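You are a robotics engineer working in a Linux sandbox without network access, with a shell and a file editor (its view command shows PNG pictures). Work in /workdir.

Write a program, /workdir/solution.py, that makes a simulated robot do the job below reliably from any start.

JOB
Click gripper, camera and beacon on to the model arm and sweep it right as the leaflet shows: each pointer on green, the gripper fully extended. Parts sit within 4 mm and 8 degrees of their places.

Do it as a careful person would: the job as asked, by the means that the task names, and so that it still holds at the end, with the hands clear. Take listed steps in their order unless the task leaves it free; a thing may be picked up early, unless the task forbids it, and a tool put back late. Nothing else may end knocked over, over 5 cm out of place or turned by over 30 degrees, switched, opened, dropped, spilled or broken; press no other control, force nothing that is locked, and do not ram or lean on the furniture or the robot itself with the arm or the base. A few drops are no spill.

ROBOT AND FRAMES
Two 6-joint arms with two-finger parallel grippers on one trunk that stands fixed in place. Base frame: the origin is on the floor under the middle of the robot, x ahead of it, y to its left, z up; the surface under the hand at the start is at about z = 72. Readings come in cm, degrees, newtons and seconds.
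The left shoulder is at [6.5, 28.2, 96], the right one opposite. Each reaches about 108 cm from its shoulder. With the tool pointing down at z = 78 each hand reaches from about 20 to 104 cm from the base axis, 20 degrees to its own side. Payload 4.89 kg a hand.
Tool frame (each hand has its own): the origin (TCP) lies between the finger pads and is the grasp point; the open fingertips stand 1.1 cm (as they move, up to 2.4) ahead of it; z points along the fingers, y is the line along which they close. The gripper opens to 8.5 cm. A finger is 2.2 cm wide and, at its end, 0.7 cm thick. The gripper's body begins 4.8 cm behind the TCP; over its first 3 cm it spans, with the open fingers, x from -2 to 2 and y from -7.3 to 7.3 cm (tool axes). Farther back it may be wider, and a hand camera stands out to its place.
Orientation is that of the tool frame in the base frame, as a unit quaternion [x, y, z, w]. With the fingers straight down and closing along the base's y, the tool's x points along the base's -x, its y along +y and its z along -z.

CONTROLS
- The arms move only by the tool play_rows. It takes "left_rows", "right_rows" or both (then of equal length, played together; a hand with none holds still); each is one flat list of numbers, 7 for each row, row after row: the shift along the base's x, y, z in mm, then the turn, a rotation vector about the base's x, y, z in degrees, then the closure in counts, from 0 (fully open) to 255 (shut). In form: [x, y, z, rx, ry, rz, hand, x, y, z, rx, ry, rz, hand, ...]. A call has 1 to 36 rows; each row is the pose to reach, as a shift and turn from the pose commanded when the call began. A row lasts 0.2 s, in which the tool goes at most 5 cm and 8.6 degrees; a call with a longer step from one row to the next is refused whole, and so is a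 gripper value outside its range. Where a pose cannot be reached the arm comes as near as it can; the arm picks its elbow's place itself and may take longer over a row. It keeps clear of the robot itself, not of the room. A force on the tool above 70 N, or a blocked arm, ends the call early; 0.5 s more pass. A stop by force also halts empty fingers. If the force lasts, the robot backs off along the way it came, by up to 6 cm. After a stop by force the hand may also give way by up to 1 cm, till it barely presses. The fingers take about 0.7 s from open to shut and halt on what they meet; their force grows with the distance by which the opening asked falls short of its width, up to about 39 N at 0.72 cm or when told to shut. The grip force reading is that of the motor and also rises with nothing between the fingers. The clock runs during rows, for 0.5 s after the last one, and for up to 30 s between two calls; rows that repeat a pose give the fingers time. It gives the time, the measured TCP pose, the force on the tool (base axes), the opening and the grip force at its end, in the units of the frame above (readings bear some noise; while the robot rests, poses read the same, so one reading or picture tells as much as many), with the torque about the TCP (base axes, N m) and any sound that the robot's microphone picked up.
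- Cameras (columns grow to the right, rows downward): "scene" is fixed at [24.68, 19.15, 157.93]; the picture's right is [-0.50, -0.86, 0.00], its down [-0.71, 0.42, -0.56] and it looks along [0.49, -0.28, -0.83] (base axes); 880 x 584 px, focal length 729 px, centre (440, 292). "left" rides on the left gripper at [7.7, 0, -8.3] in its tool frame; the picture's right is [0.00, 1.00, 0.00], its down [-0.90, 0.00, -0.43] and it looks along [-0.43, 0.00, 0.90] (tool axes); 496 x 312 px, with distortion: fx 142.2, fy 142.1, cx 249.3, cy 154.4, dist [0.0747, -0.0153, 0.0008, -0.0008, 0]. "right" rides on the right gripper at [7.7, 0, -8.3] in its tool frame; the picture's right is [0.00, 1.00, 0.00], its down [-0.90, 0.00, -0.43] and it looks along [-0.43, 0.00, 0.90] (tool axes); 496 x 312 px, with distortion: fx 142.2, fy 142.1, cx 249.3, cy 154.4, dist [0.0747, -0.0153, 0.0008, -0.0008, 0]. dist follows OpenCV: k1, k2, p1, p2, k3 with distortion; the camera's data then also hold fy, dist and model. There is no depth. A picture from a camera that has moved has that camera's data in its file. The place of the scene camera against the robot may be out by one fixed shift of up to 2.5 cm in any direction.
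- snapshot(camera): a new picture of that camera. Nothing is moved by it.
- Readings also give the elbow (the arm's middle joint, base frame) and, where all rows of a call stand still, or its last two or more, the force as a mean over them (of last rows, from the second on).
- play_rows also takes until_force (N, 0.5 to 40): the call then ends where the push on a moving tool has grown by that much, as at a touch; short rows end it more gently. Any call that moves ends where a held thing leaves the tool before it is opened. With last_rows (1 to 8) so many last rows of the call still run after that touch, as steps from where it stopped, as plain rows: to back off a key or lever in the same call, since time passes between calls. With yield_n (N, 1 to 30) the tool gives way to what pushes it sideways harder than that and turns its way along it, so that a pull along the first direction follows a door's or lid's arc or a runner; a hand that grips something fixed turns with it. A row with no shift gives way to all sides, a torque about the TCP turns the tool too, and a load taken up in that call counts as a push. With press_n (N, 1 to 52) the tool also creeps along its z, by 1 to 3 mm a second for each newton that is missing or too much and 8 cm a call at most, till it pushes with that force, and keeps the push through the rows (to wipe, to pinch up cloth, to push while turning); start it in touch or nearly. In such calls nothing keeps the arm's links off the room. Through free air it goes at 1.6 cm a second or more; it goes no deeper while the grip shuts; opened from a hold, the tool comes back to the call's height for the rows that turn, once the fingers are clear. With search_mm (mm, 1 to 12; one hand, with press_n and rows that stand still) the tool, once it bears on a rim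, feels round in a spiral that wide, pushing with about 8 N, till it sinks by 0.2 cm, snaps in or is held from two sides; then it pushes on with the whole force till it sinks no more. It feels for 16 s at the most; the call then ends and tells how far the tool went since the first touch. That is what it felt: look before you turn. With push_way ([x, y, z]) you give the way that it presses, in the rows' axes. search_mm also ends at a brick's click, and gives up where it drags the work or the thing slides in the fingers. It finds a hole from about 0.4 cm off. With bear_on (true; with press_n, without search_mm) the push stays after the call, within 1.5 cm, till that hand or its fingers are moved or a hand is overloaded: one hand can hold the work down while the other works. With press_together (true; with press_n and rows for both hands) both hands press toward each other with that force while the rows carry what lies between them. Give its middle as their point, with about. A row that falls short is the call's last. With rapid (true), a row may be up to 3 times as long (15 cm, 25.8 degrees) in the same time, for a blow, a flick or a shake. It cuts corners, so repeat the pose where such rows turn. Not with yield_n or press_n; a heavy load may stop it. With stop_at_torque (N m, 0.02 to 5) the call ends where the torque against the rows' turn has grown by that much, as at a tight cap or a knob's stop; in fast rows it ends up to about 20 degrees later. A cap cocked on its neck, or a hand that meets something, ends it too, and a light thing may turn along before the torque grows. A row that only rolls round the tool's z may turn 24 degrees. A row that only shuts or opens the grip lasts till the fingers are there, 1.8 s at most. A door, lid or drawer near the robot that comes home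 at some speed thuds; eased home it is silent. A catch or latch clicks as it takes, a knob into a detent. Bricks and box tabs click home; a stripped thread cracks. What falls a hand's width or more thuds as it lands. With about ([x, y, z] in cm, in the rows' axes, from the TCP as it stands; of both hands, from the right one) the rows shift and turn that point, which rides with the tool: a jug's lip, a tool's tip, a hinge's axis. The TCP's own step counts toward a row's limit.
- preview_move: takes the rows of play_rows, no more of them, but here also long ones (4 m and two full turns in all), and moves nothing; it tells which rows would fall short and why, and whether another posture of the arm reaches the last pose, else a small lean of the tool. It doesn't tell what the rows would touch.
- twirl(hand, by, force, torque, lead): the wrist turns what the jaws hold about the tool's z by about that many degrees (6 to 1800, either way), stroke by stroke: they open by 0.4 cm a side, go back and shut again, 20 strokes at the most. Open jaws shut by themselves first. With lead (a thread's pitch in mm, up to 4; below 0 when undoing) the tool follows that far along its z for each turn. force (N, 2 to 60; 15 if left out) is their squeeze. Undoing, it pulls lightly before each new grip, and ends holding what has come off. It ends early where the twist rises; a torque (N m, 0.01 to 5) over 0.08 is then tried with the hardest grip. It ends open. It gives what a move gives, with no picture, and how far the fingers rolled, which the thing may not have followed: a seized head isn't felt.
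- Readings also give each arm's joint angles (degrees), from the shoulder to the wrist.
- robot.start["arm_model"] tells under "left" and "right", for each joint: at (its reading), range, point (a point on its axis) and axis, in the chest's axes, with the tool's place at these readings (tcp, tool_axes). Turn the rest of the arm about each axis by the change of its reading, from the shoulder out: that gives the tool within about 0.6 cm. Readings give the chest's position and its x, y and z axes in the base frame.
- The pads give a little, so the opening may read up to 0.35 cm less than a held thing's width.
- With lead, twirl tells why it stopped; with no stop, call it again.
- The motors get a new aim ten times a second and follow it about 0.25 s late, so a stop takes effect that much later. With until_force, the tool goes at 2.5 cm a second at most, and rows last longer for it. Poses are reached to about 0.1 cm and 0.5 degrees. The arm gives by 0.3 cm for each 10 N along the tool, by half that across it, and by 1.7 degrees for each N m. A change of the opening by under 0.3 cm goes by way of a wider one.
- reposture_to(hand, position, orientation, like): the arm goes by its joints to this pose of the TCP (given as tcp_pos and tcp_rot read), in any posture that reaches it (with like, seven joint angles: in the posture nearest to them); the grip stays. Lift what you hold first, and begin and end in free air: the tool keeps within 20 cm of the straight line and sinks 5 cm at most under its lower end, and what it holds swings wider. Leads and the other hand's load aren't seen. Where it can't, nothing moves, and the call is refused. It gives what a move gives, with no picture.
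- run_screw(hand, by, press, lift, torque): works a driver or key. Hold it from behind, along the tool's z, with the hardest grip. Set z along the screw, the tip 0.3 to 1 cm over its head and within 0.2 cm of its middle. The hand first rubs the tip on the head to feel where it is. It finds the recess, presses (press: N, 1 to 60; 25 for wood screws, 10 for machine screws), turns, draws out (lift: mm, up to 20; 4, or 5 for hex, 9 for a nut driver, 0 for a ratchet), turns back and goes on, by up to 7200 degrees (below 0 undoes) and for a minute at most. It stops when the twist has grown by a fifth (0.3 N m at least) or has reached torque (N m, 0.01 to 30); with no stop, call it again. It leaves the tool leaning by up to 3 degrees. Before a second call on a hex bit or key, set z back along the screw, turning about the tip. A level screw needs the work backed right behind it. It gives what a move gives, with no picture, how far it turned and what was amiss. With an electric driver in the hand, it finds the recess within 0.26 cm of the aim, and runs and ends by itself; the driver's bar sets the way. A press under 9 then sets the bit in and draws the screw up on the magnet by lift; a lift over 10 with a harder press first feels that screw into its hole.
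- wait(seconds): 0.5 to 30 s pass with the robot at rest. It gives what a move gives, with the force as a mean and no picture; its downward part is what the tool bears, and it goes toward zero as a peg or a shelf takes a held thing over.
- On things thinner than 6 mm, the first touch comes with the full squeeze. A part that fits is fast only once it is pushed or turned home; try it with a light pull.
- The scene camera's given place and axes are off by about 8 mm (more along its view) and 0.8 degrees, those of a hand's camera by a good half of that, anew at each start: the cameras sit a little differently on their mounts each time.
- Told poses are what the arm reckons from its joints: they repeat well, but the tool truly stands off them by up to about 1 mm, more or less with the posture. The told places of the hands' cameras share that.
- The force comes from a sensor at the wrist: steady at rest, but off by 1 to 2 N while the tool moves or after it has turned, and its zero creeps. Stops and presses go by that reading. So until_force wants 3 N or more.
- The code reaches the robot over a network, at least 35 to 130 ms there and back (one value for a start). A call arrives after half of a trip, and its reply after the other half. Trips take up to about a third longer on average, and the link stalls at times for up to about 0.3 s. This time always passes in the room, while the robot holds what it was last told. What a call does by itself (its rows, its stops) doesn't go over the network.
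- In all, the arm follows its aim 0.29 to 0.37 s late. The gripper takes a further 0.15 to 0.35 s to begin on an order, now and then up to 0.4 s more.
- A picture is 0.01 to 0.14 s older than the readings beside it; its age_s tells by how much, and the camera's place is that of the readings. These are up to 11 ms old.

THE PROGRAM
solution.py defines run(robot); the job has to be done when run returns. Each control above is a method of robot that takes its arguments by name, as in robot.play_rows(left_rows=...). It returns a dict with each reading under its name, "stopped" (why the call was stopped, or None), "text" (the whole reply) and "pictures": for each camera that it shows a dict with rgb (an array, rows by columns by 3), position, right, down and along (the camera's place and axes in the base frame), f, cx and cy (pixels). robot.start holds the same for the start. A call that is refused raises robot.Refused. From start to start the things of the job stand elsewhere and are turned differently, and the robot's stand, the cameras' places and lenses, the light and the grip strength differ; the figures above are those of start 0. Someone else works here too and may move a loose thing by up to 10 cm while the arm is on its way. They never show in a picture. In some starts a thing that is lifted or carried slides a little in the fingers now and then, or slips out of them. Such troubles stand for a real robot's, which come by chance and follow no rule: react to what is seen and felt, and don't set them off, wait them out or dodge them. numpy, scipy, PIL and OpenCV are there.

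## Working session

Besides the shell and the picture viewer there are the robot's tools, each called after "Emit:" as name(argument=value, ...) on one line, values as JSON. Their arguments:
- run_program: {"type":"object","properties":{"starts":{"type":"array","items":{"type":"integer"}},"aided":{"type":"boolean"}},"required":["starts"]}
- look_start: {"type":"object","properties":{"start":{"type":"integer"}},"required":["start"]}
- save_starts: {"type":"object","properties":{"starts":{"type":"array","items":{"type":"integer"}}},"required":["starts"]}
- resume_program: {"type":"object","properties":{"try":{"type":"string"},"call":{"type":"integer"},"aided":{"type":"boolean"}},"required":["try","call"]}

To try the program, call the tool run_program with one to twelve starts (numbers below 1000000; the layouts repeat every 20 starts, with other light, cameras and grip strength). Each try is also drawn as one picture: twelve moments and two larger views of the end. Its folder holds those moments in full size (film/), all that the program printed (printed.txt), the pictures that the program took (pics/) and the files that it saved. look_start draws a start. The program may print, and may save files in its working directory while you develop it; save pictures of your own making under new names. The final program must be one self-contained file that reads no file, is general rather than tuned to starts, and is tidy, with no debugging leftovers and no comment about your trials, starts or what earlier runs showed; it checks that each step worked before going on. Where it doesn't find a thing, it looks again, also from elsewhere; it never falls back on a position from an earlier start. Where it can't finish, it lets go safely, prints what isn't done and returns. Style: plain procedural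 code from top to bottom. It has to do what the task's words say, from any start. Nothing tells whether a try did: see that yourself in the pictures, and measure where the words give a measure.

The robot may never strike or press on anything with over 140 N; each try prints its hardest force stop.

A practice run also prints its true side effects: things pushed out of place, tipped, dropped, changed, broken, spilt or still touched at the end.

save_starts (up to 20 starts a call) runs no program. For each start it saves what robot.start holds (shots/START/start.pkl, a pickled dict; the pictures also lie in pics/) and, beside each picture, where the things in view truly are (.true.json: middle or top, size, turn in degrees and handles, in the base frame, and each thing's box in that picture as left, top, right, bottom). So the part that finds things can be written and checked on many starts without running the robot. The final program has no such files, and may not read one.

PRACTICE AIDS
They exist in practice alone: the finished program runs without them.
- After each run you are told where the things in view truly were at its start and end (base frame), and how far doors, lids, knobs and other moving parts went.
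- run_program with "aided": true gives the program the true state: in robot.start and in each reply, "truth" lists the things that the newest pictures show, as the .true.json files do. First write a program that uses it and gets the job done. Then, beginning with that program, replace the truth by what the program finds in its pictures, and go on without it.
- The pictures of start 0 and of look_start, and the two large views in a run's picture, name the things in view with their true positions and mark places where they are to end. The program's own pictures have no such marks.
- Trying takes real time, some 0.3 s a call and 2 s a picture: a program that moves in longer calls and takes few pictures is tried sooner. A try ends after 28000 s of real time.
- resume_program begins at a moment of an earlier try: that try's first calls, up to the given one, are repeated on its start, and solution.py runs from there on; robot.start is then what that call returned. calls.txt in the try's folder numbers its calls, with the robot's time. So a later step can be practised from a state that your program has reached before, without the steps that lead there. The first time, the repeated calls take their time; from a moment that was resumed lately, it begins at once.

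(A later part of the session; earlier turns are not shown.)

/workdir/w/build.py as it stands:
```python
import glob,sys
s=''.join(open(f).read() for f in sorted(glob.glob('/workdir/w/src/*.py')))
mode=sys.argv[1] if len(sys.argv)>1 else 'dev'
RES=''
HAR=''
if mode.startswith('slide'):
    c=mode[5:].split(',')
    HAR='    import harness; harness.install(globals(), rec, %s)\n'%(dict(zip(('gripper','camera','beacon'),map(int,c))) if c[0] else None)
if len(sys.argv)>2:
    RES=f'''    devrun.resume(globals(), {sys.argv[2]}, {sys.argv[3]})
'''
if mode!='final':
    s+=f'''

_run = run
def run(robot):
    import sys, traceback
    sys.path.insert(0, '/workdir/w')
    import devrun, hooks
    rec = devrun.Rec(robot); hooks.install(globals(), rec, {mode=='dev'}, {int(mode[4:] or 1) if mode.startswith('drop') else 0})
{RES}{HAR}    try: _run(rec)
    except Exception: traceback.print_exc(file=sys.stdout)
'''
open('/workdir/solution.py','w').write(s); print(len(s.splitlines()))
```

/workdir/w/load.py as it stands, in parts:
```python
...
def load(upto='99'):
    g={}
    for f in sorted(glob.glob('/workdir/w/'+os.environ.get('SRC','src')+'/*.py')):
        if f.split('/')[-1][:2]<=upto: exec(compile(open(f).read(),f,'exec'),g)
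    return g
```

```bash
cd /workdir; sed -n 612,790p solution.py; sed -n 920,1062p solution.py; cat w/hooks.py w/devrun.py
```

```text
# ---------------------------------------------------------------- finding things in pictures

def make_view(hand, picture):
    image = balanced(picture["rgb"])
    return SimpleNamespace(hand=hand, lens=picture, image=image, tones=(image @ OPPONENT.T).astype(np.float32),
                           told=camera_frame(picture), opening=round(min(hand.opening, FULLY_OPEN), 1))


def snapshot(cell, hand):
    return make_view(hand, cell.robot.snapshot(camera=hand.side)["pictures"][hand.side])


def from_base(view):
    """The base frame as the camera sees it, with the error of the camera's mount taken out."""
    return inv(view.told @ view.hand.mount_error)


def from_tool(view):
    return inv(view.hand.mount @ view.hand.mount_error)


def own_hand(view, with_load=True):
    """The solids of the hand that carries the camera, and of what it holds, in the camera's frame."""
    pieces = [(from_tool(view), hand_solids(view.opening))]
    if view.hand.held and with_load:
        pieces.append((from_tool(view) @ view.hand.hold, PARTS[view.hand.held].solids))
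    return placed(pieces)


def known_solids(cell, view, but=None):
    """The model and the loose parts in the camera's frame."""
    return placed([(from_base(view), standing_model(cell) + loose_solids(cell, but))])


def fit(views, bodies, frames_at, backdrops, spread, reaches):
    """Moves bodies until their outlines lie on the edges in the views.

    frames_at(change, view) gives the bodies' frames in the camera's frame, and spread tells how large each
    number of the change is likely to be. Returns the change, and the share of the outlines that matches."""
    spread = np.array(spread, float)
    change, match = np.zeros(len(spread)), 0.0
    body_of = np.array([k for k, solids in enumerate(bodies) for _ in solids])
    for reach in reaches:
        misses, weights = [], []
        for view, backdrop in zip(views, backdrops):
            frames = np.array([frames_at(change + step, view) for step in np.vstack([0 * spread, np.diag(spread) / 100])])
            edges = find_edges(view, placed(zip(frames[0], bodies)) + backdrop, len(body_of), reach)
            if edges is not None:
                moves = (frames @ inv(frames[0]))[:, body_of[edges.owner], :3]
                points = dot(moves[..., :3], edges.points[:, None]) + moves[..., 3]
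                misses.append(dot(pixels_of(view, points) - edges.pixels, edges.normal))
                weights.append(edges.weight)
        if not misses:
            return change, 0.0
        misses, weights = np.hstack(misses), np.hstack(weights)
        miss, slopes, step = misses[0], (misses[1:] - misses[0]).T * 100, 0 * spread
        for _ in range(6):
            trust = slopes.T * weights / (1 + ((miss + slopes @ step) / (0.35 * reach)) ** 2) / max(1, reach / 2) ** 2
            step = np.linalg.solve(trust @ slopes + np.eye(len(spread)), -trust @ miss - change / spread)
        change = change + step * spread
        match = dot(weights, np.exp(-((miss + slopes @ step) / 0.8) ** 2)) / (len(miss) + 10)
    return change, match


def best_of(results):
    """Of pairs of a frame and its match, the one that matches best."""
    return max(results, key=lambda result: result[1])


def changed_model(cell, change):
    return frame(change[:3]) @ cell.base @ spin(Z, change[3]), cell.joints + change[4:9]


def fit_model(cell, views, slack, reaches, least=MATCH):
    """Fits the model's place and joints, given how far off they may be. Returns the match; 0 if it is too poor."""
    def frames_at(change, view):
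        return from_base(view) @ link_frames(*changed_model(cell, change))

    backdrops = [own_hand(view) + placed([(from_base(view), loose_solids(cell))]) for view in views]
    spread = slack * np.array([1, 1, 0.5, 3, 5, 5, 5, 7, 0.6])
    change, match = fit(views, model_solids(cell), frames_at, backdrops, spread, reaches)
    if match > least:
        cell.base, cell.joints = changed_model(cell, change)
        cell.table = cell.base[2, 3]
    return match if match > least else 0


def fit_link(cell, views, link, joints, free):
    """Fits the turret and some free joints to one link's dial or collar. Returns the joints and the match."""
    marks = [body for body in model_solids(cell)[link] if body.colour == "blue" or link == 5]
    rest = standing_model(supposing(cell, joints=joints), marks) + loose_solids(cell)
    turning = np.eye(5)[sorted({0, *free})] * PACE

    def frames_at(change, view):
        return [from_base(view) @ frame(change[:3]) @ link_frames(cell.base, joints + change[3:] @ turning)[link]]

    backdrops = [own_hand(view) + placed([(from_base(view), rest)]) for view in views]
    change, match = fit(views, [marks], frames_at, backdrops, [0.1] * 3 + [2] * len(turning), (7, 5, 3, 2))
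    return joints + change[3:] @ turning, match


def find_joints(cell, views):
    """The joints, from the base outward. Where a link is not seen in its place, all settings are tried for it."""
    joints = cell.joints
    for link, free in ((2, [0]), (3, [1]), (4, [2]), (5, [3, 4])):
        found, match = fit_link(cell, views, link, joints, free)
        if match < MATCH:
            others = [fit_link(cell, views, link, np.array(setting), free)
                      for setting in product(*(SETTINGS[k] if k in free else [joints[k]] for k in range(5)))]
            found, match = best_of([(found, max(match, FAIR_MATCH)), *others])
        joints = found
    return joints


def measure_model(cell, views):
    """Fits the model as it is thought to stand, and as it would if its arm had been pushed. False if neither matches."""
    match = fit_model(cell, views, 0.4, (7, 5, 3, 2, 1.5))
    pushed = supposing(cell, joints=find_joints(cell, views))
    if fit_model(pushed, views, 0.4, (7, 5, 3, 2, 1.5), max(match + 0.015, MATCH)):
        cell.base, cell.joints, cell.table = pushed.base, pushed.joints, pushed.table
        return True
    return match > 0


def fit_mount(cell, hand, views):
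    """Finds how the hand's camera truly sits, from the model seen from several sides and from the finger pads."""
    def frames_at(change, view):
        error = inv(frame(change[9:12], change[12:]))
        return [*(error @ from_base(view) @ link_frames(*changed_model(cell, change))), error @ from_tool(view)]

    pads = hand_solids(views[0].opening)[:2]
    backdrops = [own_hand(view)[2:] + placed([(from_base(view), loose_solids(cell))]) for view in views]
    spread = [1, 1, 0.7, 2, 3, 3, 3, 4, 0.3, 0.4, 0.4, 0.8, 0.6, 0.6, 0.6]
    change, match = fit(views, model_solids(cell) + [pads], frames_at, backdrops, spread, (20, 16, 12, 10, 8, 6, 4, 3, 2, 1.5))
    if match > MATCH:
        cell.base, cell.joints = changed_model(cell, change)
        cell.table = cell.base[2, 3]
        hand.mount_error, hand.calibrated = hand.mount_error @ frame(change[9:12], change[12:]), True
    return match > MATCH


def fit_part(cell, name, pose, views, spread, reaches):
    """Fits a part from a first guess of its frame. Returns the frame and how well it matches."""
    middle = frame(carry(pose, Z * PARTS[name].middle))

    def moved(change):
        return middle @ frame(change[:3], change[3:]) @ inv(middle) @ pose

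    backdrops = [own_hand(view) + known_solids(cell, view, name) for view in views]
    change, match = fit(views, [PARTS[name].solids], lambda change, view: [from_base(view) @ moved(change)],
                        backdrops, spread, reaches)
    return moved(change), match


def fit_hold(cell, hand, view):
    """Measures how the part lies between the pads, where it may have slid down or swung, if it can be seen."""
    part = PARTS[hand.held]
    middle = frame(carry(hand.hold, Z * np.mean(part.band)))
    backdrop = own_hand(view, with_load=False) + known_solids(cell, view)
    down = unit(hand.tool[2, :3] * [-1, 0, -1])

    def attempt(slid, swung):
        def moved(change):
            shift = down * (slid + change[0]) + np.cross(Y, down) * change[1]
            return middle @ frame(shift, Y * (swung + change[2])) @ inv(middle) @ hand.hold

        change, match = fit([view], [part.solids], lambda change, _: [from_tool(view) @ moved(change)], [backdrop],
                            (0.12, 0.05, 0.8 + 1.5 * (slid > 0) + abs(swung) / 4), (3, 2, 1.5))
        return moved(change), match - 0.06 * (slid > 0) - 0.2 * (swung != 0)

    hold, match = best_of(attempt(*guess) for guess in product((0, 0.25, 0.5, 0.8), (0, -14, 14)))
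    if match > FAINT_MATCH:
        hand.hold = hold


def resting_poses(name, spot, tilt, rolls=(0, 45, 90, 135)):
    """The frames of a part that rests at this tilt with its middle over a spot."""
STATIONS = [(66, 25, 8), (56, 15, -5), (68, 7, 8), (56, -3, -5), (66, -11, 8), (68, -6, 42), (68, 9, 42), (68, 24, 42)]


def use(cell, hand):
    """Makes this the working hand: the other one is parked, and its camera is calibrated."""
    for other in cell.hands.values():
        if other is not hand:
            park(cell, other)
    cell.hand = hand
    for _ in range(3):
        if not hand.calibrated:
            views = look(cell, model_middle(cell), 20, 6)
            if len(views) < 4 or not fit_mount(cell, hand, views):
                survey(cell)
    if not hand.calibrated:
        raise Stuck(f"the {hand.side} camera does not make out the model")


def model_middle(cell):
    return link_frames(cell.base, cell.joints)[[2, 3, 5], :3, 3].mean(0)


def look(cell, target, distance, count, views=()):
    """Adds views of a point, taken by the working hand from different sides, until there are so many."""
    hand, views, solids = cell.hand, list(views), obstacles(cell) + cell.hand.neighbour
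    if not hand.held:
        if clearance(hand.arm, hand.aim, hand_balls(FULLY_OPEN), solids) < 0.3:
            travel(cell, hand, hand.aim @ frame(-Z * STANDOFF))
        set_opening(hand, FULLY_OPEN)
    ways = np.array(list(product(range(0, 360, 30), (12, 32, 52), range(0, 360, 90), (1, 1.25, 1.7))))
    eyes = np.array([frame(target, Z * heading) @ spin(Y, 180 - slant) @ frame(-Z * distance * far, Z * twist)
                     for heading, slant, twist, far in ways])
    tools = eyes @ inv(hand.mount)
    costs = strain(hand.arm, tools) + 2.5 * (ways[:, 3] - 1) + cell.random.uniform(0, 0.1, len(ways))
    costs += 2 * np.maximum(tools[:, 2, 2] + 0.75, 0)
    while len(views) < count and np.isfinite(costs).any():
        effort = abs(posture(hand.arm, tools) - posture(hand.arm, hand.aim)).max(1)
        alike = sum(np.maximum(eyes[:, :3, 2] @ view.told[:3, 2] - 0.6, 0) * 8
                    + np.maximum(eyes[:, :3, 0] @ view.told[:3, 0], 0) * (count > 3) for view in views)
        best = np.argmin(costs + 0.6 * effort + alike)
        costs[best] = np.inf
        sight = np.linspace(eyes[best, :3, 3], target - 5 * eyes[best, :3, 2], 12)
        if least_gap(sight, 0, solids) > 0.5 and travel(cell, hand, tools[best], 2.5):
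            views.append(snapshot(cell, hand))
    return views


def survey(cell):
    """Looks over the whole table from high up, and finds the model and the leaflet. Returns the views.

    A camera that is not calibrated yet is taken to sit at another depth along its view each time."""
    hand = cell.hand
    side = np.sign(hand.arm.foot[1])
    for attempt, depth in enumerate((0, -1.5, 1.5)):
        if not hand.calibrated:
            hand.mount_error = frame(Z * depth)
        shift = np.array([-4, -7 * side, 2]) * attempt + cell.random.uniform(-1.5, 1.5, 3) * [1, 1, 0]
        views = [snapshot(cell, hand) for x, y, lean in STATIONS
                 if travel(cell, hand, frame(shift + (x, y * side, 104), Y * (180 - lean)), 2.5)]
        if views and find_model(cell, views):
            cell.leaflet = find_leaflet(cell, views) or cell.leaflet
            if cell.leaflet:
                cell.overview = views
                return views
    raise Stuck("the model or its leaflet is nowhere to be seen")


def look_at_model(cell, views=(), count=2):
    """Measures the model anew with the working hand; if that fails, from more sides, and after a search from high up."""
    for attempt in range(4):
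        if attempt > 1:
            survey(cell)
        views = look(cell, model_middle(cell), 20, count, views)
        if measure_model(cell, views):
            return views
        views, count = (), 4
    raise Stuck("the model cannot be made out")


def use_nearer(cell, point):
    """Changes hands if a point is far for the working hand and well nearer for the other one."""
    use(cell, min(cell.hands.values(), key=lambda hand: max(norm((point - hand.arm.foot)[:2]), 80) - 8 * (hand is cell.hand)))


def look_at_part(cell, name, guess):
    """Measures a loose part at a guessed frame, or near it. False if it is not there."""
    for attempt in range(4):
        cell.loose[name], middle = guess, carry(guess, Z * PARTS[name].middle)
        use_nearer(cell, middle)
        views = look(cell, middle, 17, 3)
        if len(views) < 2:
            break
        spots = {norm((spot - middle)[:2]): spot for spot in find_spots(cell, name, views)}
        pose, match = fit_part(cell, name, guess, views, (0.3, 0.3, 0.2, 1.5, 1.5, 5), (4, 3, 2, 1.5))
        match *= name in cell.matches and match > MATCH
        if match < GOOD_MATCH and min(spots, default=9) < 3:
            pose, match = best_of([(pose, match), fit_resting(cell, name, spots[min(spots)], views)])
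        if match > (FAIR_MATCH if attempt else MATCH):
            cell.loose[name], cell.matches[name] = pose, match
            return True
        cell.matches.pop(name, None)
        guess = pose if match > FAIR_MATCH else next((frame(spot) for away, spot in spots.items() if 3 <= away < 25), None)
        if guess is None:
            break
    del cell.loose[name]
    return False


def look_at_seat(cell, name):
    """Measures a part that has fallen on to its seat. False if it is not there."""
    guess = seat_of(cell, name) @ frame(Z * 0.4)
    views = look(cell, carry(guess, Z * 1.5), 16, 3)
    pose, match = fit_part(cell, name, guess, views, (0.3, 0.3, 0.4, 4, 4, 6), (6, 4, 3, 2, 1.5))
    if match > MATCH:
        cell.loose[name], cell.matches[name] = pose, match
    return match > MATCH


def locate(cell, name):
    """Measures a loose part where it was last seen, or else searches its seat and the table for it."""
    if name in cell.loose and look_at_part(cell, name, cell.loose[name]) or look_at_seat(cell, name):
        return
    for _ in range(3):
        if any(look_at_part(cell, name, frame(spot)) for spot in find_spots(cell, name, survey(cell))):
            return
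    raise Stuck(f"the {name} is nowhere to be seen")


def begin(robot):
    """The state of the work: the hands, and what is known of the things on the table."""
    cell = SimpleNamespace(robot=robot, hands={}, hand=None, table=72.0, base=None, joints=PACKED, leaflet=[],
                           loose={}, matches={}, seated=[], latched=dict.fromkeys(PARTS, False), overview=[],
                           failures=0, random=np.random.default_rng(0))
    for side, sign in (("left", 1), ("right", -1)):
        cell.hands[side] = SimpleNamespace(
            side=side, arm=measure_arm(robot.start, side), closure=0, held=None, hold=None, mount_error=np.eye(4),
            calibrated=False, home=frame((44, 29 * sign, 106), Y * 180),
            neighbour=[block("hand", (22, 51), tuple(sorted((-20 * sign, -50 * sign))), (0, 145))])
    take_readings(cell, robot.start)
    for side, hand in cell.hands.items():
        hand.aim, hand.mount = hand.tool, inv(hand.tool) @ camera_frame(robot.start["pictures"][side])
    return cell

import time,traceback,sys,numpy as np
from types import SimpleNamespace
NAMES={'gripper':'model gripper','camera':'model camera','beacon':'beacon'}
def install(g,rec,verbose=True,drop=False):
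    np.set_printoptions(precision=2,suppress=True,linewidth=200)
    G=SimpleNamespace(**g); last=SimpleNamespace(match=0,t0=time.process_time())
    def wrap(name,after=None,before=None):
        f=g[name]
        def w(*a,**k):
            pre=before(*a,**k) if before else None
            r=f(*a,**k)
            if after: after(r,pre,*a,**k)
            return r
        g[name]=w
    def P(*a): print(f'[{rec.n}]',*a,flush=True)
    def tj():
        T=rec.truth
        try: return np.array([T['turret']['now'],T['upper arm']['now']+90,T['forearm']['now'],T['wrist']['now'],T['slide']['now']])
        except KeyError: return None
    def merr(cell):
        j=tj()
        if j is None: return f'{cell.base[:3,3]} {cell.joints}'
        return f"db{cell.base[:3,3]-(rec.truth['turret']['pivot'][:2]+[72])} yaw{np.degrees(np.arctan2(cell.base[1,0],cell.base[0,0])):.1f} j{j} dj{cell.joints-j}"
    def perr(name,pose):
        t=rec.truth.get(NAMES[name])
        if not t: return str(pose[:3,3])
        h={'gripper':2.2,'camera':1.9,'beacon':1.9}[name]
        return f"d{G.carry(pose,G.Z*h)-t['centre']} dyaw{(np.degrees(np.arctan2(pose[1,0],pose[0,0]))-t['yaw']+90)%180-90:.0f} tilt{np.degrees(np.arccos(min(1,pose[2,2]))):.0f}/{t['tilt']}"
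    wrap('fit',lambda r,*a:setattr(last,'match',round(float(r[1]),2)))
    wrap('fit_mount',lambda r,p,cell,hand,v:(verbose or last.match<.6) and P('mount',hand.side,r,last.match,hand.mount_error[:3,3],merr(cell)))
    wrap('survey',lambda r,p,cell:(verbose or rec.n>25) and P('survey',cell.leaflet[0].centre))
    wrap('locate',lambda r,p,cell,n:(verbose or cell.matches[n]<.56) and P('locate',n,round(cell.matches[n],2),perr(n,cell.loose[n])))
    wrap('look_at_part',lambda r,p,cell,n,gs:r or P('  not at',gs[:3,3]))
    wrap('still_there',lambda r,p,cell,n:(verbose or not r or last.match<.33) and P('  there',r,last.match,perr(n,cell.loose[n])))
    wrap('pick_up',lambda r,p,cell,n,pl:P('pick',n,r,pl.hand.side,'w',pl.width,pl.hand.opening,'tilt%.0f'%np.degrees(np.arccos(-pl.grasp[2,2]))))
    def hold(r,p,cell,hand,v):
        d=G.difference(p,hand.hold)
        if verbose or np.linalg.norm(d[0])>.12 or abs(d[1][1])>2: P('  hold',d[0],d[1][1].round(1),perr(hand.held,hand.tool@hand.hold))
    wrap('fit_hold',hold,lambda cell,hand,v:hand.hold)
    wrap('fit_model',lambda r,p,cell,views,*a:(bool(r)==(len(a)>2 and a[0]==.4) or (verbose and len(views)==1)) and P('  model',r,len(views),last.match,merr(cell) if cell.base is not None else ''))
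    wrap('look_at_model',lambda r,p,cell,*a,**k:verbose and P('look',last.match,merr(cell)))
    log=[]
    def fol(r,p,cell,hand,tools,**k):
        d=G.difference(tools[-1],hand.tool); log.append((d[0],hand.force,hand.opening,d[1]))
    wrap('follow',fol)
    def push(r,p,cell,hand,home,way):
        if verbose or r or len(log)>4: P('push',r,hand.side,G.difference(home,hand.tool)[0],'Fz',[round(float((l[1]-p)@way),1) for l in log],'F',log[-1][1]-p if log else '')
    wrap('push_home',push,lambda cell,hand,*a:(log.clear(),hand.force)[1])
    wrap('shift_part',lambda r,p,cell,n:P('shift',n,r,cell.hand.side,cell.loose[n][:3,3]))
    wrap('look_at_seat',lambda r,p,cell,n:P('  on seat?',n,r,last.match))
    wrap('set_down',lambda r,p,cell,hand,pose:r and P('set_down',pose[:3,3]))
    last.tf=-1
    def trav(r,p,cell,hand,goal,*a):
        if not r and last.tf!=rec.n and not a: last.tf=rec.n; P('  travel failed',hand.side,goal[:3,3],hand.tool[:3,3])
    wrap('travel',trav)
    def seat(r,p,cell,n,*v):
        if verbose or n not in cell.seated or last.match<.5: P('seat',n,n in cell.seated,last.match,perr(n,G.seat_of(cell,n)))
    wrap('check_seat',seat)
    def stroke(r,p,cell,j,pl):
        if verbose or j=='slide' or len(log)<6 or max(np.linalg.norm(l[1]-log[2][1]) for l in log[3:])>12: P('stroke',j,pl.hand.side,round(pl.end,1),'op',[l[2] for l in log[3:-2]][::2],'dF',[int(np.linalg.norm(l[1]-log[2][1])) for l in log[3:]] if len(log)>3 else log)
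    wrap('stroke',stroke,lambda *a:log.clear())
    wrap('set_joint',lambda r,p,cell,j,*a:verbose or p==rec.n or P(j,cell.hand.side[0],cell.joints.round(1)),lambda *a:rec.n)
    def keep(cell,*a):
        import pickle,os
        d=dict(vars(cell)); d['robot']=None; d['overview']=[]; d['reply']=None
        pickle.dump(d,open(os.path.join(getattr(rec,'dir','.') if 'dir' in vars(rec) else '.',f'cell_{rec.n}.pkl'),'wb'))
    for n in ('click_on','set_joint','inspect'): wrap(n,None,keep)
    wrap('clear_hands',lambda r,p,cell:P('end',merr(cell),cell.seated,'cpu',round(time.process_time()-last.t0)))
    def rest(r,p,cell,n,spot,views):
        import pickle
        if 'dir' not in vars(rec):
            d=dict(vars(cell)); d['robot']=None; d['overview']=[]; d['reply']=None
            with open('rest.pkl','ab') as f: pickle.dump((rec.n,SimpleNamespace(**d),n,spot,views,rec.truth.get(NAMES[n]),r),f)
    wrap('fit_resting',rest)
    if drop:
        f0=g['follow']; done=set(); rng=np.random.default_rng(int(abs(rec.start['left_tcp_pos'][0])*100)+drop)
        mode={n:rng.choice(['way','way','end','seat']) for n in NAMES}
        def follow(cell,hand,tools,**k):
            tools=list(tools); n=hand.held
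            if n and n not in done and (len(tools)>15 if mode[n]!='seat' else np.linalg.norm((tools[-1]@hand.hold)[:3,3]-G.seat_of(cell,n)[:3,3])<2):
                done.add(n); cut=len(tools) if mode[n]=='seat' else int(len(tools)*(rng.uniform(.15,.8) if mode[n]=='way' else rng.uniform(.8,1)))
                f0(cell,hand,tools[:cut]); G.set_opening(hand,hand.opening+1); f0(cell,hand,[hand.aim]*4)
                if mode[n]=='seat': f0(cell,hand,G.straight(hand.aim,G.frame(G.Z*3.5)@hand.aim))
                hand.closure=255; f0(cell,hand,[hand.aim]*4); P('TEST DROP',n,mode[n],hand.tool[:3,3],hand.opening)
                return False
            return f0(cell,hand,tools,**k)
        g['follow']=follow
"""dev wrapper: records replies, logs estimates against truth"""
import pickle,time,traceback,sys,os,numpy as np
sys.path.insert(0,'/workdir/w')
def rundir(run):
    import glob
    return glob.glob('/workdir/runs/%03d_start%s'%(run if isinstance(run,tuple) else (run,'*')))[0]
class Rec:
    def __init__(s,robot):
        s._r=robot; s.start=robot.start; s.Refused=robot.Refused; s.f=open('log.pkl','wb'); pickle.dump(('start',{},robot.start),s.f); s.truth={}; s.n=0; s.note(robot.start)
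    def note(s,r):
        s.truth.update({t['name']:t for t in r.get('truth') or []})
    def __getattr__(s,name):
        def call(**kw):
            r=getattr(s._r,name)(**kw); s.n+=1; pickle.dump((name,kw,r),s.f); s.f.flush(); s.note(r)
            if r.get('stopped') or r.get('heard'): print('   [%d]'%s.n,str(r.get('stopped') or '')[15:70],r.get('heard') or '')
            return r
        return call
class End(BaseException): pass
class Replay:
    class Refused(Exception): pass
    def __init__(s,run,stop=10**9):
        import glob
        s.dir=rundir(run)
        s.f=open(s.dir+'/log.pkl','rb'); s.start=pickle.load(s.f)[2]; s.truth={}; s.n=0; s.stop=stop; s.note(s.start)
    note=Rec.note
    def __getattr__(s,name):
        def call(**kw):
            try: n,k,r=pickle.load(s.f)
            except EOFError: raise End('log ends')
            s.n+=1
            if n!=name or s.n>s.stop: raise End(f'diverged at {s.n}: {n} vs {name}')
            s.note(r)
            if r.get('stopped') or r.get('heard'): print('   [%d]'%s.n,str(r.get('stopped') or '')[15:70],r.get('heard') or '')
            return r
        return call
def entries(run):
    import glob
    f=open(rundir(run)+'/log.pkl','rb')
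    while True:
        try: yield pickle.load(f)
        except EOFError: return

def resume(g,run,call):
    from types import SimpleNamespace
    d=pickle.load(open(rundir(run)+f'/cell_{call}.pkl','rb')); b0=g['begin']
    def begin(robot):
        cell=SimpleNamespace(**d); cell.robot=robot; g['take_readings'](cell,robot.play_rows(left_rows=[0]*6+[cell.hands['left'].closure])); return cell
    g['begin']=begin; g['take_stock']=lambda cell:None; g['part_order']=lambda cell:list(g['PARTS'])
```

```bash
cd /workdir/w; diff -rq src src_036; python build.py dev
```

```text
1676
```

Emit:
run_program(starts=[239], aided=true)

```text
start 239: the program ran to its end; ended at 694 s after 273 calls; force stops 0; side effects: none; picture: runs/037_start239/film.png
truly, at the start (base frame, cm): beacon middle [80.9, 14.3, 73.9], turned 143.0 degrees; model gripper middle [59.3, -16.8, 74.2], turned 69.0 degrees; model camera middle [77.8, -4.8, 73.9], turned 165.0 degrees; turret middle [77.5, -23.7, 81.0], turned to -45.0 degrees (shut -45.0, open 0.0); upper arm middle [82.8, -18.4, 82.5], turned to -90.0 degrees (shut -90.0, open 45.0); parts block middle [73.5, 2.3, 72.6], turned -90.0 degrees; slide middle [90.2, -11.0, 86.9], slid to -0.0 (shut 0.0, open 3.0); forearm middle [89.0, -12.2, 82.5], turned to -0.0 degrees (shut 0.0, open 110.0); wrist middle [90.8, -10.4, 84.7], turned to 90.0 degrees (shut -30.0, open 90.0)
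truly, at the end (base frame, cm): beacon middle [72.7, -19.2, 75.1], turned 48.0 degrees; model gripper middle [77.3, -43.4, 93.3], turned 179.0 degrees; model camera middle [77.3, -38.2, 97.7], turned 179.0 degrees; forearm middle [77.4, -32.2, 95.0], turned to 44.6 degrees (shut 0.0, open 110.0); wrist middle [77.4, -36.0, 96.0], turned to 44.3 degrees (shut -30.0, open 90.0); slide middle [77.3, -40.8, 94.0], slid to 3.0 (shut 0.0, open 3.0); upper arm middle [77.5, -25.8, 89.7], turned to 15.9 degrees (shut -90.0, open 45.0); turret middle [77.5, -23.7, 81.0], turned to -0.6 degrees (shut -45.0, open 0.0)
truly, parts that move: turret turns from -45 (shut) to 0 (open) degrees: -45 at the start, -45 to -0 on the way, -0.6 at the end; upper arm turns from -90 (shut) to 45 (open) degrees: -90 at the start, -90 to 15.9 on the way, 15.9 at the end; slide slides from 0 (shut) to 30 (open) mm: -0 at the start, -0 to 30 on the way, 30 at the end; forearm turns from 0 (shut) to 110 (open) degrees: -0 at the start, -0 to 45.6 on the way, 44.6 at the end; wrist turns from -30 (shut) to 90 (open) degrees: 90 at the start, 44.3 to 90 on the way, 44.3 at the end
9.7  -0. ] dj[ 0.23 -0.    0.06 -0.36  0.04]
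[144] seat beacon True 0.72 d[0.02 0.02 0.05] dyaw-48 tilt0/0
[148]   model 0.8152532795763822 1 0.82 db[ 0.08 -0.01  0.04] yaw0.1 j[-44.5   0.   -0.   89.7  -0. ] dj[ 0.12 -0.07  0.06 -0.36  0.04]
[155] stroke turret left 0.3 op [2.29, 2.29] dF [0, 1, 1, 3, 1, 2]
[162] look 0.84 db[ 0.09 -0.03  0.05] yaw0.0 j[-0.1  0.  -0.  89.6 -0. ] dj[ 0.14 -0.13  0.1   0.04  0.03]
[167]   model 0.8729989415024922 1 0.87 db[-0.01  0.    0.02] yaw-0.0 j[-0.1  0.  -0.  89.6 -0. ] dj[ 0.24  0.04  0.25 -0.08  0.01]
[174] stroke elbow right 47.5 op [2.08, 2.08] dF [2, 1, 1, 2, 2, 1]
[181] look 0.79 db[-0.06  0.07  0.09] yaw-0.2 j[-0.2  0.3 45.6 89.6 -0. ] dj[ 0.36 -0.32  0.82 -0.26 -0.04]
[186]   model 0.7844416497213968 1 0.78 db[-0.06  0.03  0.1 ] yaw-0.1 j[-0.2  0.3 45.6 89.6 -0. ] dj[ 0.15 -0.41  0.56 -0.71 -0.03]
[193] stroke wrist right 41.3 op [2.39, 2.39] dF [3, 4, 4, 6, 3, 3]
[200] look 0.84 db[-0.06  0.04  0.03] yaw-0.1 j[ 0.    0.1  44.3  45.8   0.21] dj[ 0.19  0.01  0.25  0.06 -0.02]
[205]   model 0.8024850875409124 1 0.8 db[-0.02  0.07  0.08] yaw-0.2 j[ 0.    0.1  44.3  45.8   0.21] dj[ 0.14  0.01  0.25  0.06 -0.02]
[215] stroke shoulder right 105.3 op [2.24, 2.29, 2.29, 2.29] dF [0, 5, 7, 8, 9, 7, 7, 7, 8]
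[222] look 0.78 db[-0.06  0.    0.04] yaw-0.0 j[ -1.1 104.4  44.4  46.1   0.2] dj[ 0.15 -0.13 -0.02 -0.69 -0.2 ]
[227]   model 0.8001856992808108 1 0.8 db[-0.09  0.09  0.05] yaw-0.1 j[ -1.1 104.4  44.4  46.1   0.2] dj[ 0.07  0.01  0.16 -0.53 -0.2 ]
[234] stroke slide right 3.4 op [2.37, 2.37] dF [1, 4, 4, 7, 0, 0]
[240] look 0.86 db[-0.09  0.03  0.04] yaw-0.1 j[ -0.6 105.9  44.6  44.3   3. ] dj[-0.08 -0.05 -0.07 -0.42 -0.08]
[246] look 0.79 db[-0.05 -0.02  0.02] yaw-0.1 j[ -0.6 105.9  44.6  44.3   3. ] dj[ 0.08 -0.13 -0.35  0.23 -0.04]
[246] seat gripper True 0.81 d[-0.05  0.1   0.1 ] dyaw0 tilt105/105
[252] look 0.87 db[-0.03 -0.07 -0.  ] yaw-0.0 j[ -0.6 105.9  44.6  44.3   3. ] dj[-0.08 -0.5   0.13 -0.31 -0.09]
[252] seat camera True 0.86 d[-0.01  0.03  0.15] dyaw0 tilt104/105
[260] look 0.63 db[-0.12  0.1   0.11] yaw-0.1 j[ -0.6 105.9  44.6  44.3   3. ] dj[-0.7  -0.29  0.13 -0.31 -0.09]
[260] seat beacon True 0.67 d[-0.11  0.11  0.11] dyaw-48 tilt0/0
[271] look 0.82 db[-0.04  0.01  0.03] yaw-0.1 j[ -0.6 105.9  44.6  44.3   3. ] dj[-0.1  -0.24  0.15 -0.65 -0.09]
[273] end db[-0.04  0.01  0.03] yaw-0.1 j[ -0.6 105.9  44.6  44.3   3. ] dj[-0.1  -0.24  0.15 -0.65 -0.09] ['gripper', 'camera', 'beacon'] cpu 38
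Done.
```

```bash
cd /workdir; cp w/final_036.py solution.py; head -50 runs/037_start239/printed.txt; ls runs/037_start239/pics | grep png | tr '\n' ' '; cat runs/036_start239/pics/130_right.json
```

```text
[17] survey [106.67  -0.67  86.07]
[33] mount left True 0.8 [ 0.19 -0.    0.56] db[ 0.06 -0.    0.06] yaw0.1 j[-45.   0.  -0.  90.  -0.] dj[-0.02 -0.14  0.38  0.08  0.06]
[40] locate gripper 0.78 d[0.1  0.02 0.07] dyaw2 tilt1/0
[58] mount right True 0.76 [-0.28  0.13  1.01] db[-0.03  0.05  0.07] yaw-0.2 j[-45.   0.  -0.  90.  -0.] dj[ 0.26 -0.08 -0.13  0.66  0.07]
[62]   there True 0.8 d[-0.02  0.06  0.05] dyaw1 tilt1/0
[64]   there True 0.79 d[0.01 0.03 0.06] dyaw0 tilt0/0
[66] pick gripper True right w 2.15 2.21 tilt8
[68]   hold [ 0.03  0.   -0.01] 0.3 d[-0.07 -0.05  0.07] dyaw0 tilt0/0
[68]   model 0.7623139696270094 1 0.76 db[-0.04  0.04  0.08] yaw-0.2 j[-45.   0.  -0.  90.  -0.] dj[ 0.23  0.03 -0.26  0.4   0.07]
[70]   hold [ 0.02  0.   -0.01] 0.3 d[-0.09 -0.07  0.03] dyaw0 tilt0/0
[70]   model 0.7934180972241646 1 0.79 db[-0.03  0.06  0.08] yaw-0.2 j[-45.   0.  -0.  90.  -0.] dj[ 0.24  0.03 -0.32  0.26  0.08]
   [75]  snap
[75] push 0.0 right [-0.06 -0.07 -0.02] Fz [0.3, -0.1, 2.3, 5.5] F [-1.7 -0.3  5.5]
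[82] look 0.83 db[-0.04  0.05  0.07] yaw0.0 j[-44.8   0.   -0.   89.9  -0. ] dj[ 0.04  0.07 -0.04  0.26  0.05]
[82] seat gripper True 0.8 d[-0.08  0.02  0.13] dyaw0 tilt0/0
[88] locate camera 0.76 d[-0.05  0.06  0.07] dyaw3 tilt1/0
[91]   there True 0.76 d[-0.05  0.07  0.06] dyaw2 tilt1/0
[93]   there True 0.67 d[-0.03  0.12  0.04] dyaw1 tilt1/0
[95] pick camera True right w 2.17 2.21 tilt8
[97]   hold [0.03 0.   0.13] -0.1 d[ 0.11  0.07 -0.13] dyaw-1 tilt0/1
[97]   model 0.8298072981759432 1 0.83 db[-0.01  0.08  0.07] yaw-0.0 j[-44.8   0.   -0.   89.9  -0. ] dj[ 0.    0.06 -0.15  0.14  0.04]
[99]   hold [ 0.    0.   -0.01] -0.0 d[ 0.07  0.11 -0.09] dyaw-1 tilt0/1
[99]   model 0.8329986022403488 1 0.83 db[0.   0.11 0.07] yaw0.0 j[-44.8   0.   -0.   89.9  -0. ] dj[ 0.03  0.04 -0.17  0.23  0.04]
   [103]  snap
[103] push 0.0 right [ 0.    0.04 -0.1 ] Fz [-0.1, 2.0, 1.6] F [3.8 2.6 1.6]
[111] look 0.81 db[0.01 0.06 0.03] yaw0.2 j[-44.5   0.   -0.   89.7  -0. ] dj[-0.02 -0.1   0.45 -0.36  0.04]
[111] seat camera True 0.8 d[0.01 0.08 0.05] dyaw-0 tilt0/0
[119] locate beacon 0.78 d[0.06 0.05 0.13] dyaw42 tilt1/0
[123]   there True 0.64 d[0.07 0.03 0.14] dyaw42 tilt1/0
[125]   there True 0.53 d[0.03 0.02 0.15] dyaw42 tilt1/0
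[127] pick beacon True left w 2.13 2.13 tilt4
[129]   hold [-0.    0.   -0.04] -0.1 d[-0.01  0.04  0.2 ] dyaw42 tilt0/1
[129]   model 0.6835231243978683 1 0.68 db[0.1  0.02 0.02] yaw0.1 j[-44.5   0.   -0.   89.7  -0. ] dj[-0.09 -0.1   0.45 -0.36  0.04]
[131]   hold [0.02 0.   0.02] 0.0 d[-0.03  0.09  0.19] dyaw42 tilt0/1
[131]   model 0.6141951859156507 1 0.61 db[0.11 0.01 0.03] yaw0.1 j[-44.5   0.   -0.   89.7  -0. ] dj[-0.1  -0.1   0.45 -0.36  0.04]
   [136]  snap
[136] push 0.0 left [-0.11  0.04  0.23] Fz [2.8, 6.1, 0.5, 1.1] F [-0.6  0.3  1.1]
[144] look 0.74 db[0.03 0.02 0.05] yaw0.1 j[-44.5   0.   -0.   89.7  -0. ] dj[ 0.23 -0.    0.06 -0.36  0.04]
[144] seat beacon True 0.72 d[0.02 0.02 0.05] dyaw-48 tilt0/0
[148]   model 0.8152532795763822 1 0.82 db[ 0.08 -0.01  0.04] yaw0.1 j[-44.5   0.   -0.   89.7  -0. ] dj[ 0.12 -0.07  0.06 -0.36  0.04]
[155] stroke turret left 0.3 op [2.29, 2.29] dF [0, 1, 1, 3, 1, 2]
[162] look 0.84 db[ 0.09 -0.03  0.05] yaw0.0 j[-0.1  0.  -0.  89.6 -0. ] dj[ 0.14 -0.13  0.1   0.04  0.03]
[167]   model 0.8729989415024922 1 0.87 db[-0.01  0.    0.02] yaw-0.0 j[-0.1  0.  -0.  89.6 -0. ] dj[ 0.24  0.04  0.25 -0.08  0.01]
[174] stroke elbow right 47.5 op [2.08, 2.08] dF [2, 1, 1, 2, 2, 1]
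[181] look 0.79 db[-0.06  0.07  0.09] yaw-0.2 j[-0.2  0.3 45.6 89.6 -0. ] dj[ 0.36 -0.32  0.82 -0.26 -0.04]
[186]   model 0.7844416497213968 1 0.78 db[-0.06  0.03  0.1 ] yaw-0.1 j[-0.2  0.3 45.6 89.6 -0. ] dj[ 0.15 -0.41  0.56 -0.71 -0.03]
[193] stroke wrist right 41.3 op [2.39, 2.39] dF [3, 4, 4, 6, 3, 3]
[200] look 0.84 db[-0.06  0.04  0.03] yaw-0.1 j[ 0.    0.1  44.3  45.8   0.21] dj[ 0.19  0.01  0.25  0.06 -0.02]
[205]   model 0.8024850875409124 1 0.8 db[-0.02  0.07  0.08] yaw-0.2 j[ 0.    0.1  44.3  45.8   0.21] dj[ 0.14  0.01  0.25  0.06 -0.02]
[215] stroke shoulder right 105.3 op [2.24, 2.29, 2.29, 2.29] dF [0, 5, 7, 8, 9, 7, 7, 7, 8]
000_left.png 000_right.png 000_scene.png 004_left.png 006_left.png 009_left.png 011_left.png 014_left.png 016_left.png 019_left.png 021_left.png 024_left.png 028_left.png 034_left.png 037_left.png 040_left.png 044_left.png 047_left.png 050_left.png 054_left.png 060_right.png 062_right.png 066_right.png 069_right.png 073_right.png 078_right.png 083_right.png 085_right.png 090_right.png 092_right.png 102_right.png 104_right.png 106_right.png 109_right.png 111_right.png 113_right.png 117_right.png 119_right.png 124_right.png 126_right.png 134_right.png 136_right.png 139_right.png 144_left.png 146_left.png 149_left.png 153_left.png 156_left.png 160_left.png 162_left.png 171_left.png 173_left.png 177_left.png 182_left.png 192_left.png 194_left.png 197_left.png 203_right.png 213_right.png 215_right.png 219_right.png 224_right.png 234_right.png 236_right.png 240_right.png 245_right.png 259_right.png 262_right.png 264_right.png 269_right.png 279_right.png 281_right.png 283_right.png 285_right.png 288_right.png 290_right.png 292_right.png 294_right.png 296_right.png 299_right.png 301_right.png 305_right.png 307_right.png 310_right.png 313_right.png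 316_right.png {"position": [85.75, -15.04, 96.77], "right": [-0.7109, 0.7033, -0.0011], "down": [0.5849, 0.5921, 0.5544], "along": [0.3905, 0.3934, -0.8323], "f": 142.2, "cx": 249.3, "cy": 154.4, "fy": 142.1, "dist": [0.0747, -0.0153, 0.0008, -0.0008, 0], "model": "radial", "age_s": 0.032}
```

```bash
cd /workdir/w; cat > cmp239.py <<'E'
from PIL import Image,ImageDraw
import json
L=[('036',128),('036',130),('036',140),('036',160),('036',189),('036',191),('036',212),('036',267),('036',269),('037',124),('037',126),('036',276)]
W=Image.new('RGB',(6*280,2*480))
for k,(r,n) in enumerate(L):
    f=f'../runs/{r}_start239/pics/{n:03d}_right'
    i=Image.open(f+'.png').convert('RGB').crop((215,115,285,235)).resize((280,480),Image.BICUBIC).point(lambda v:int(255*(v/255)**.6))
    ImageDraw.Draw(i).text((3,3),f'{r} {n}',fill=(255,0,0)); W.paste(i,((k%6)*280,(k//6)*480))
    j=json.load(open(f+'.json')); print(r,n,j['position'],j['right'],j['along'])
W.save('a.png')
E
python cmp239.py
```

```text
036 128 [85.66, -15.08, 98.78] [-0.7108, 0.7034, -0.001] [0.3905, 0.3935, -0.8323]
036 130 [85.75, -15.04, 96.77] [-0.7109, 0.7033, -0.0011] [0.3905, 0.3934, -0.8323]
036 140 [85.76, -15.01, 96.79] [-0.7109, 0.7033, -0.0011] [0.3905, 0.3934, -0.8323]
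036 160 [85.82, -14.88, 96.92] [-0.7113, 0.7029, 0.001] [0.3846, 0.3904, -0.8364]
036 189 [85.83, -14.95, 98.36] [-0.7117, 0.7025, -0.0034] [0.4162, 0.4178, -0.8076]
036 191 [85.89, -14.88, 96.5] [-0.7114, 0.7028, 0.0001] [0.4096, 0.4148, -0.8124]
036 212 [86.09, -14.65, 96.57] [-0.7121, 0.7021, -0.0039] [0.3997, 0.4007, -0.8245]
036 267 [85.59, -15.04, 98.61] [-0.7203, 0.6936, -0.0023] [0.3898, 0.402, -0.8286]
036 269 [85.67, -15.02, 96.89] [-0.7204, 0.6935, -0.0022] [0.3894, 0.4019, -0.8287]
037 124 [85.68, -15.17, 98.81] [-0.7093, 0.7049, -0.0037] [0.3921, 0.3901, -0.8332]
037 126 [85.73, -15.05, 96.95] [-0.7095, 0.7047, -0.0039] [0.3922, 0.3902, -0.833]
036 276 [85.21, -15.5, 100.36] [-0.7172, 0.6969, -0.0023] [0.3887, 0.3973, -0.8313]
```

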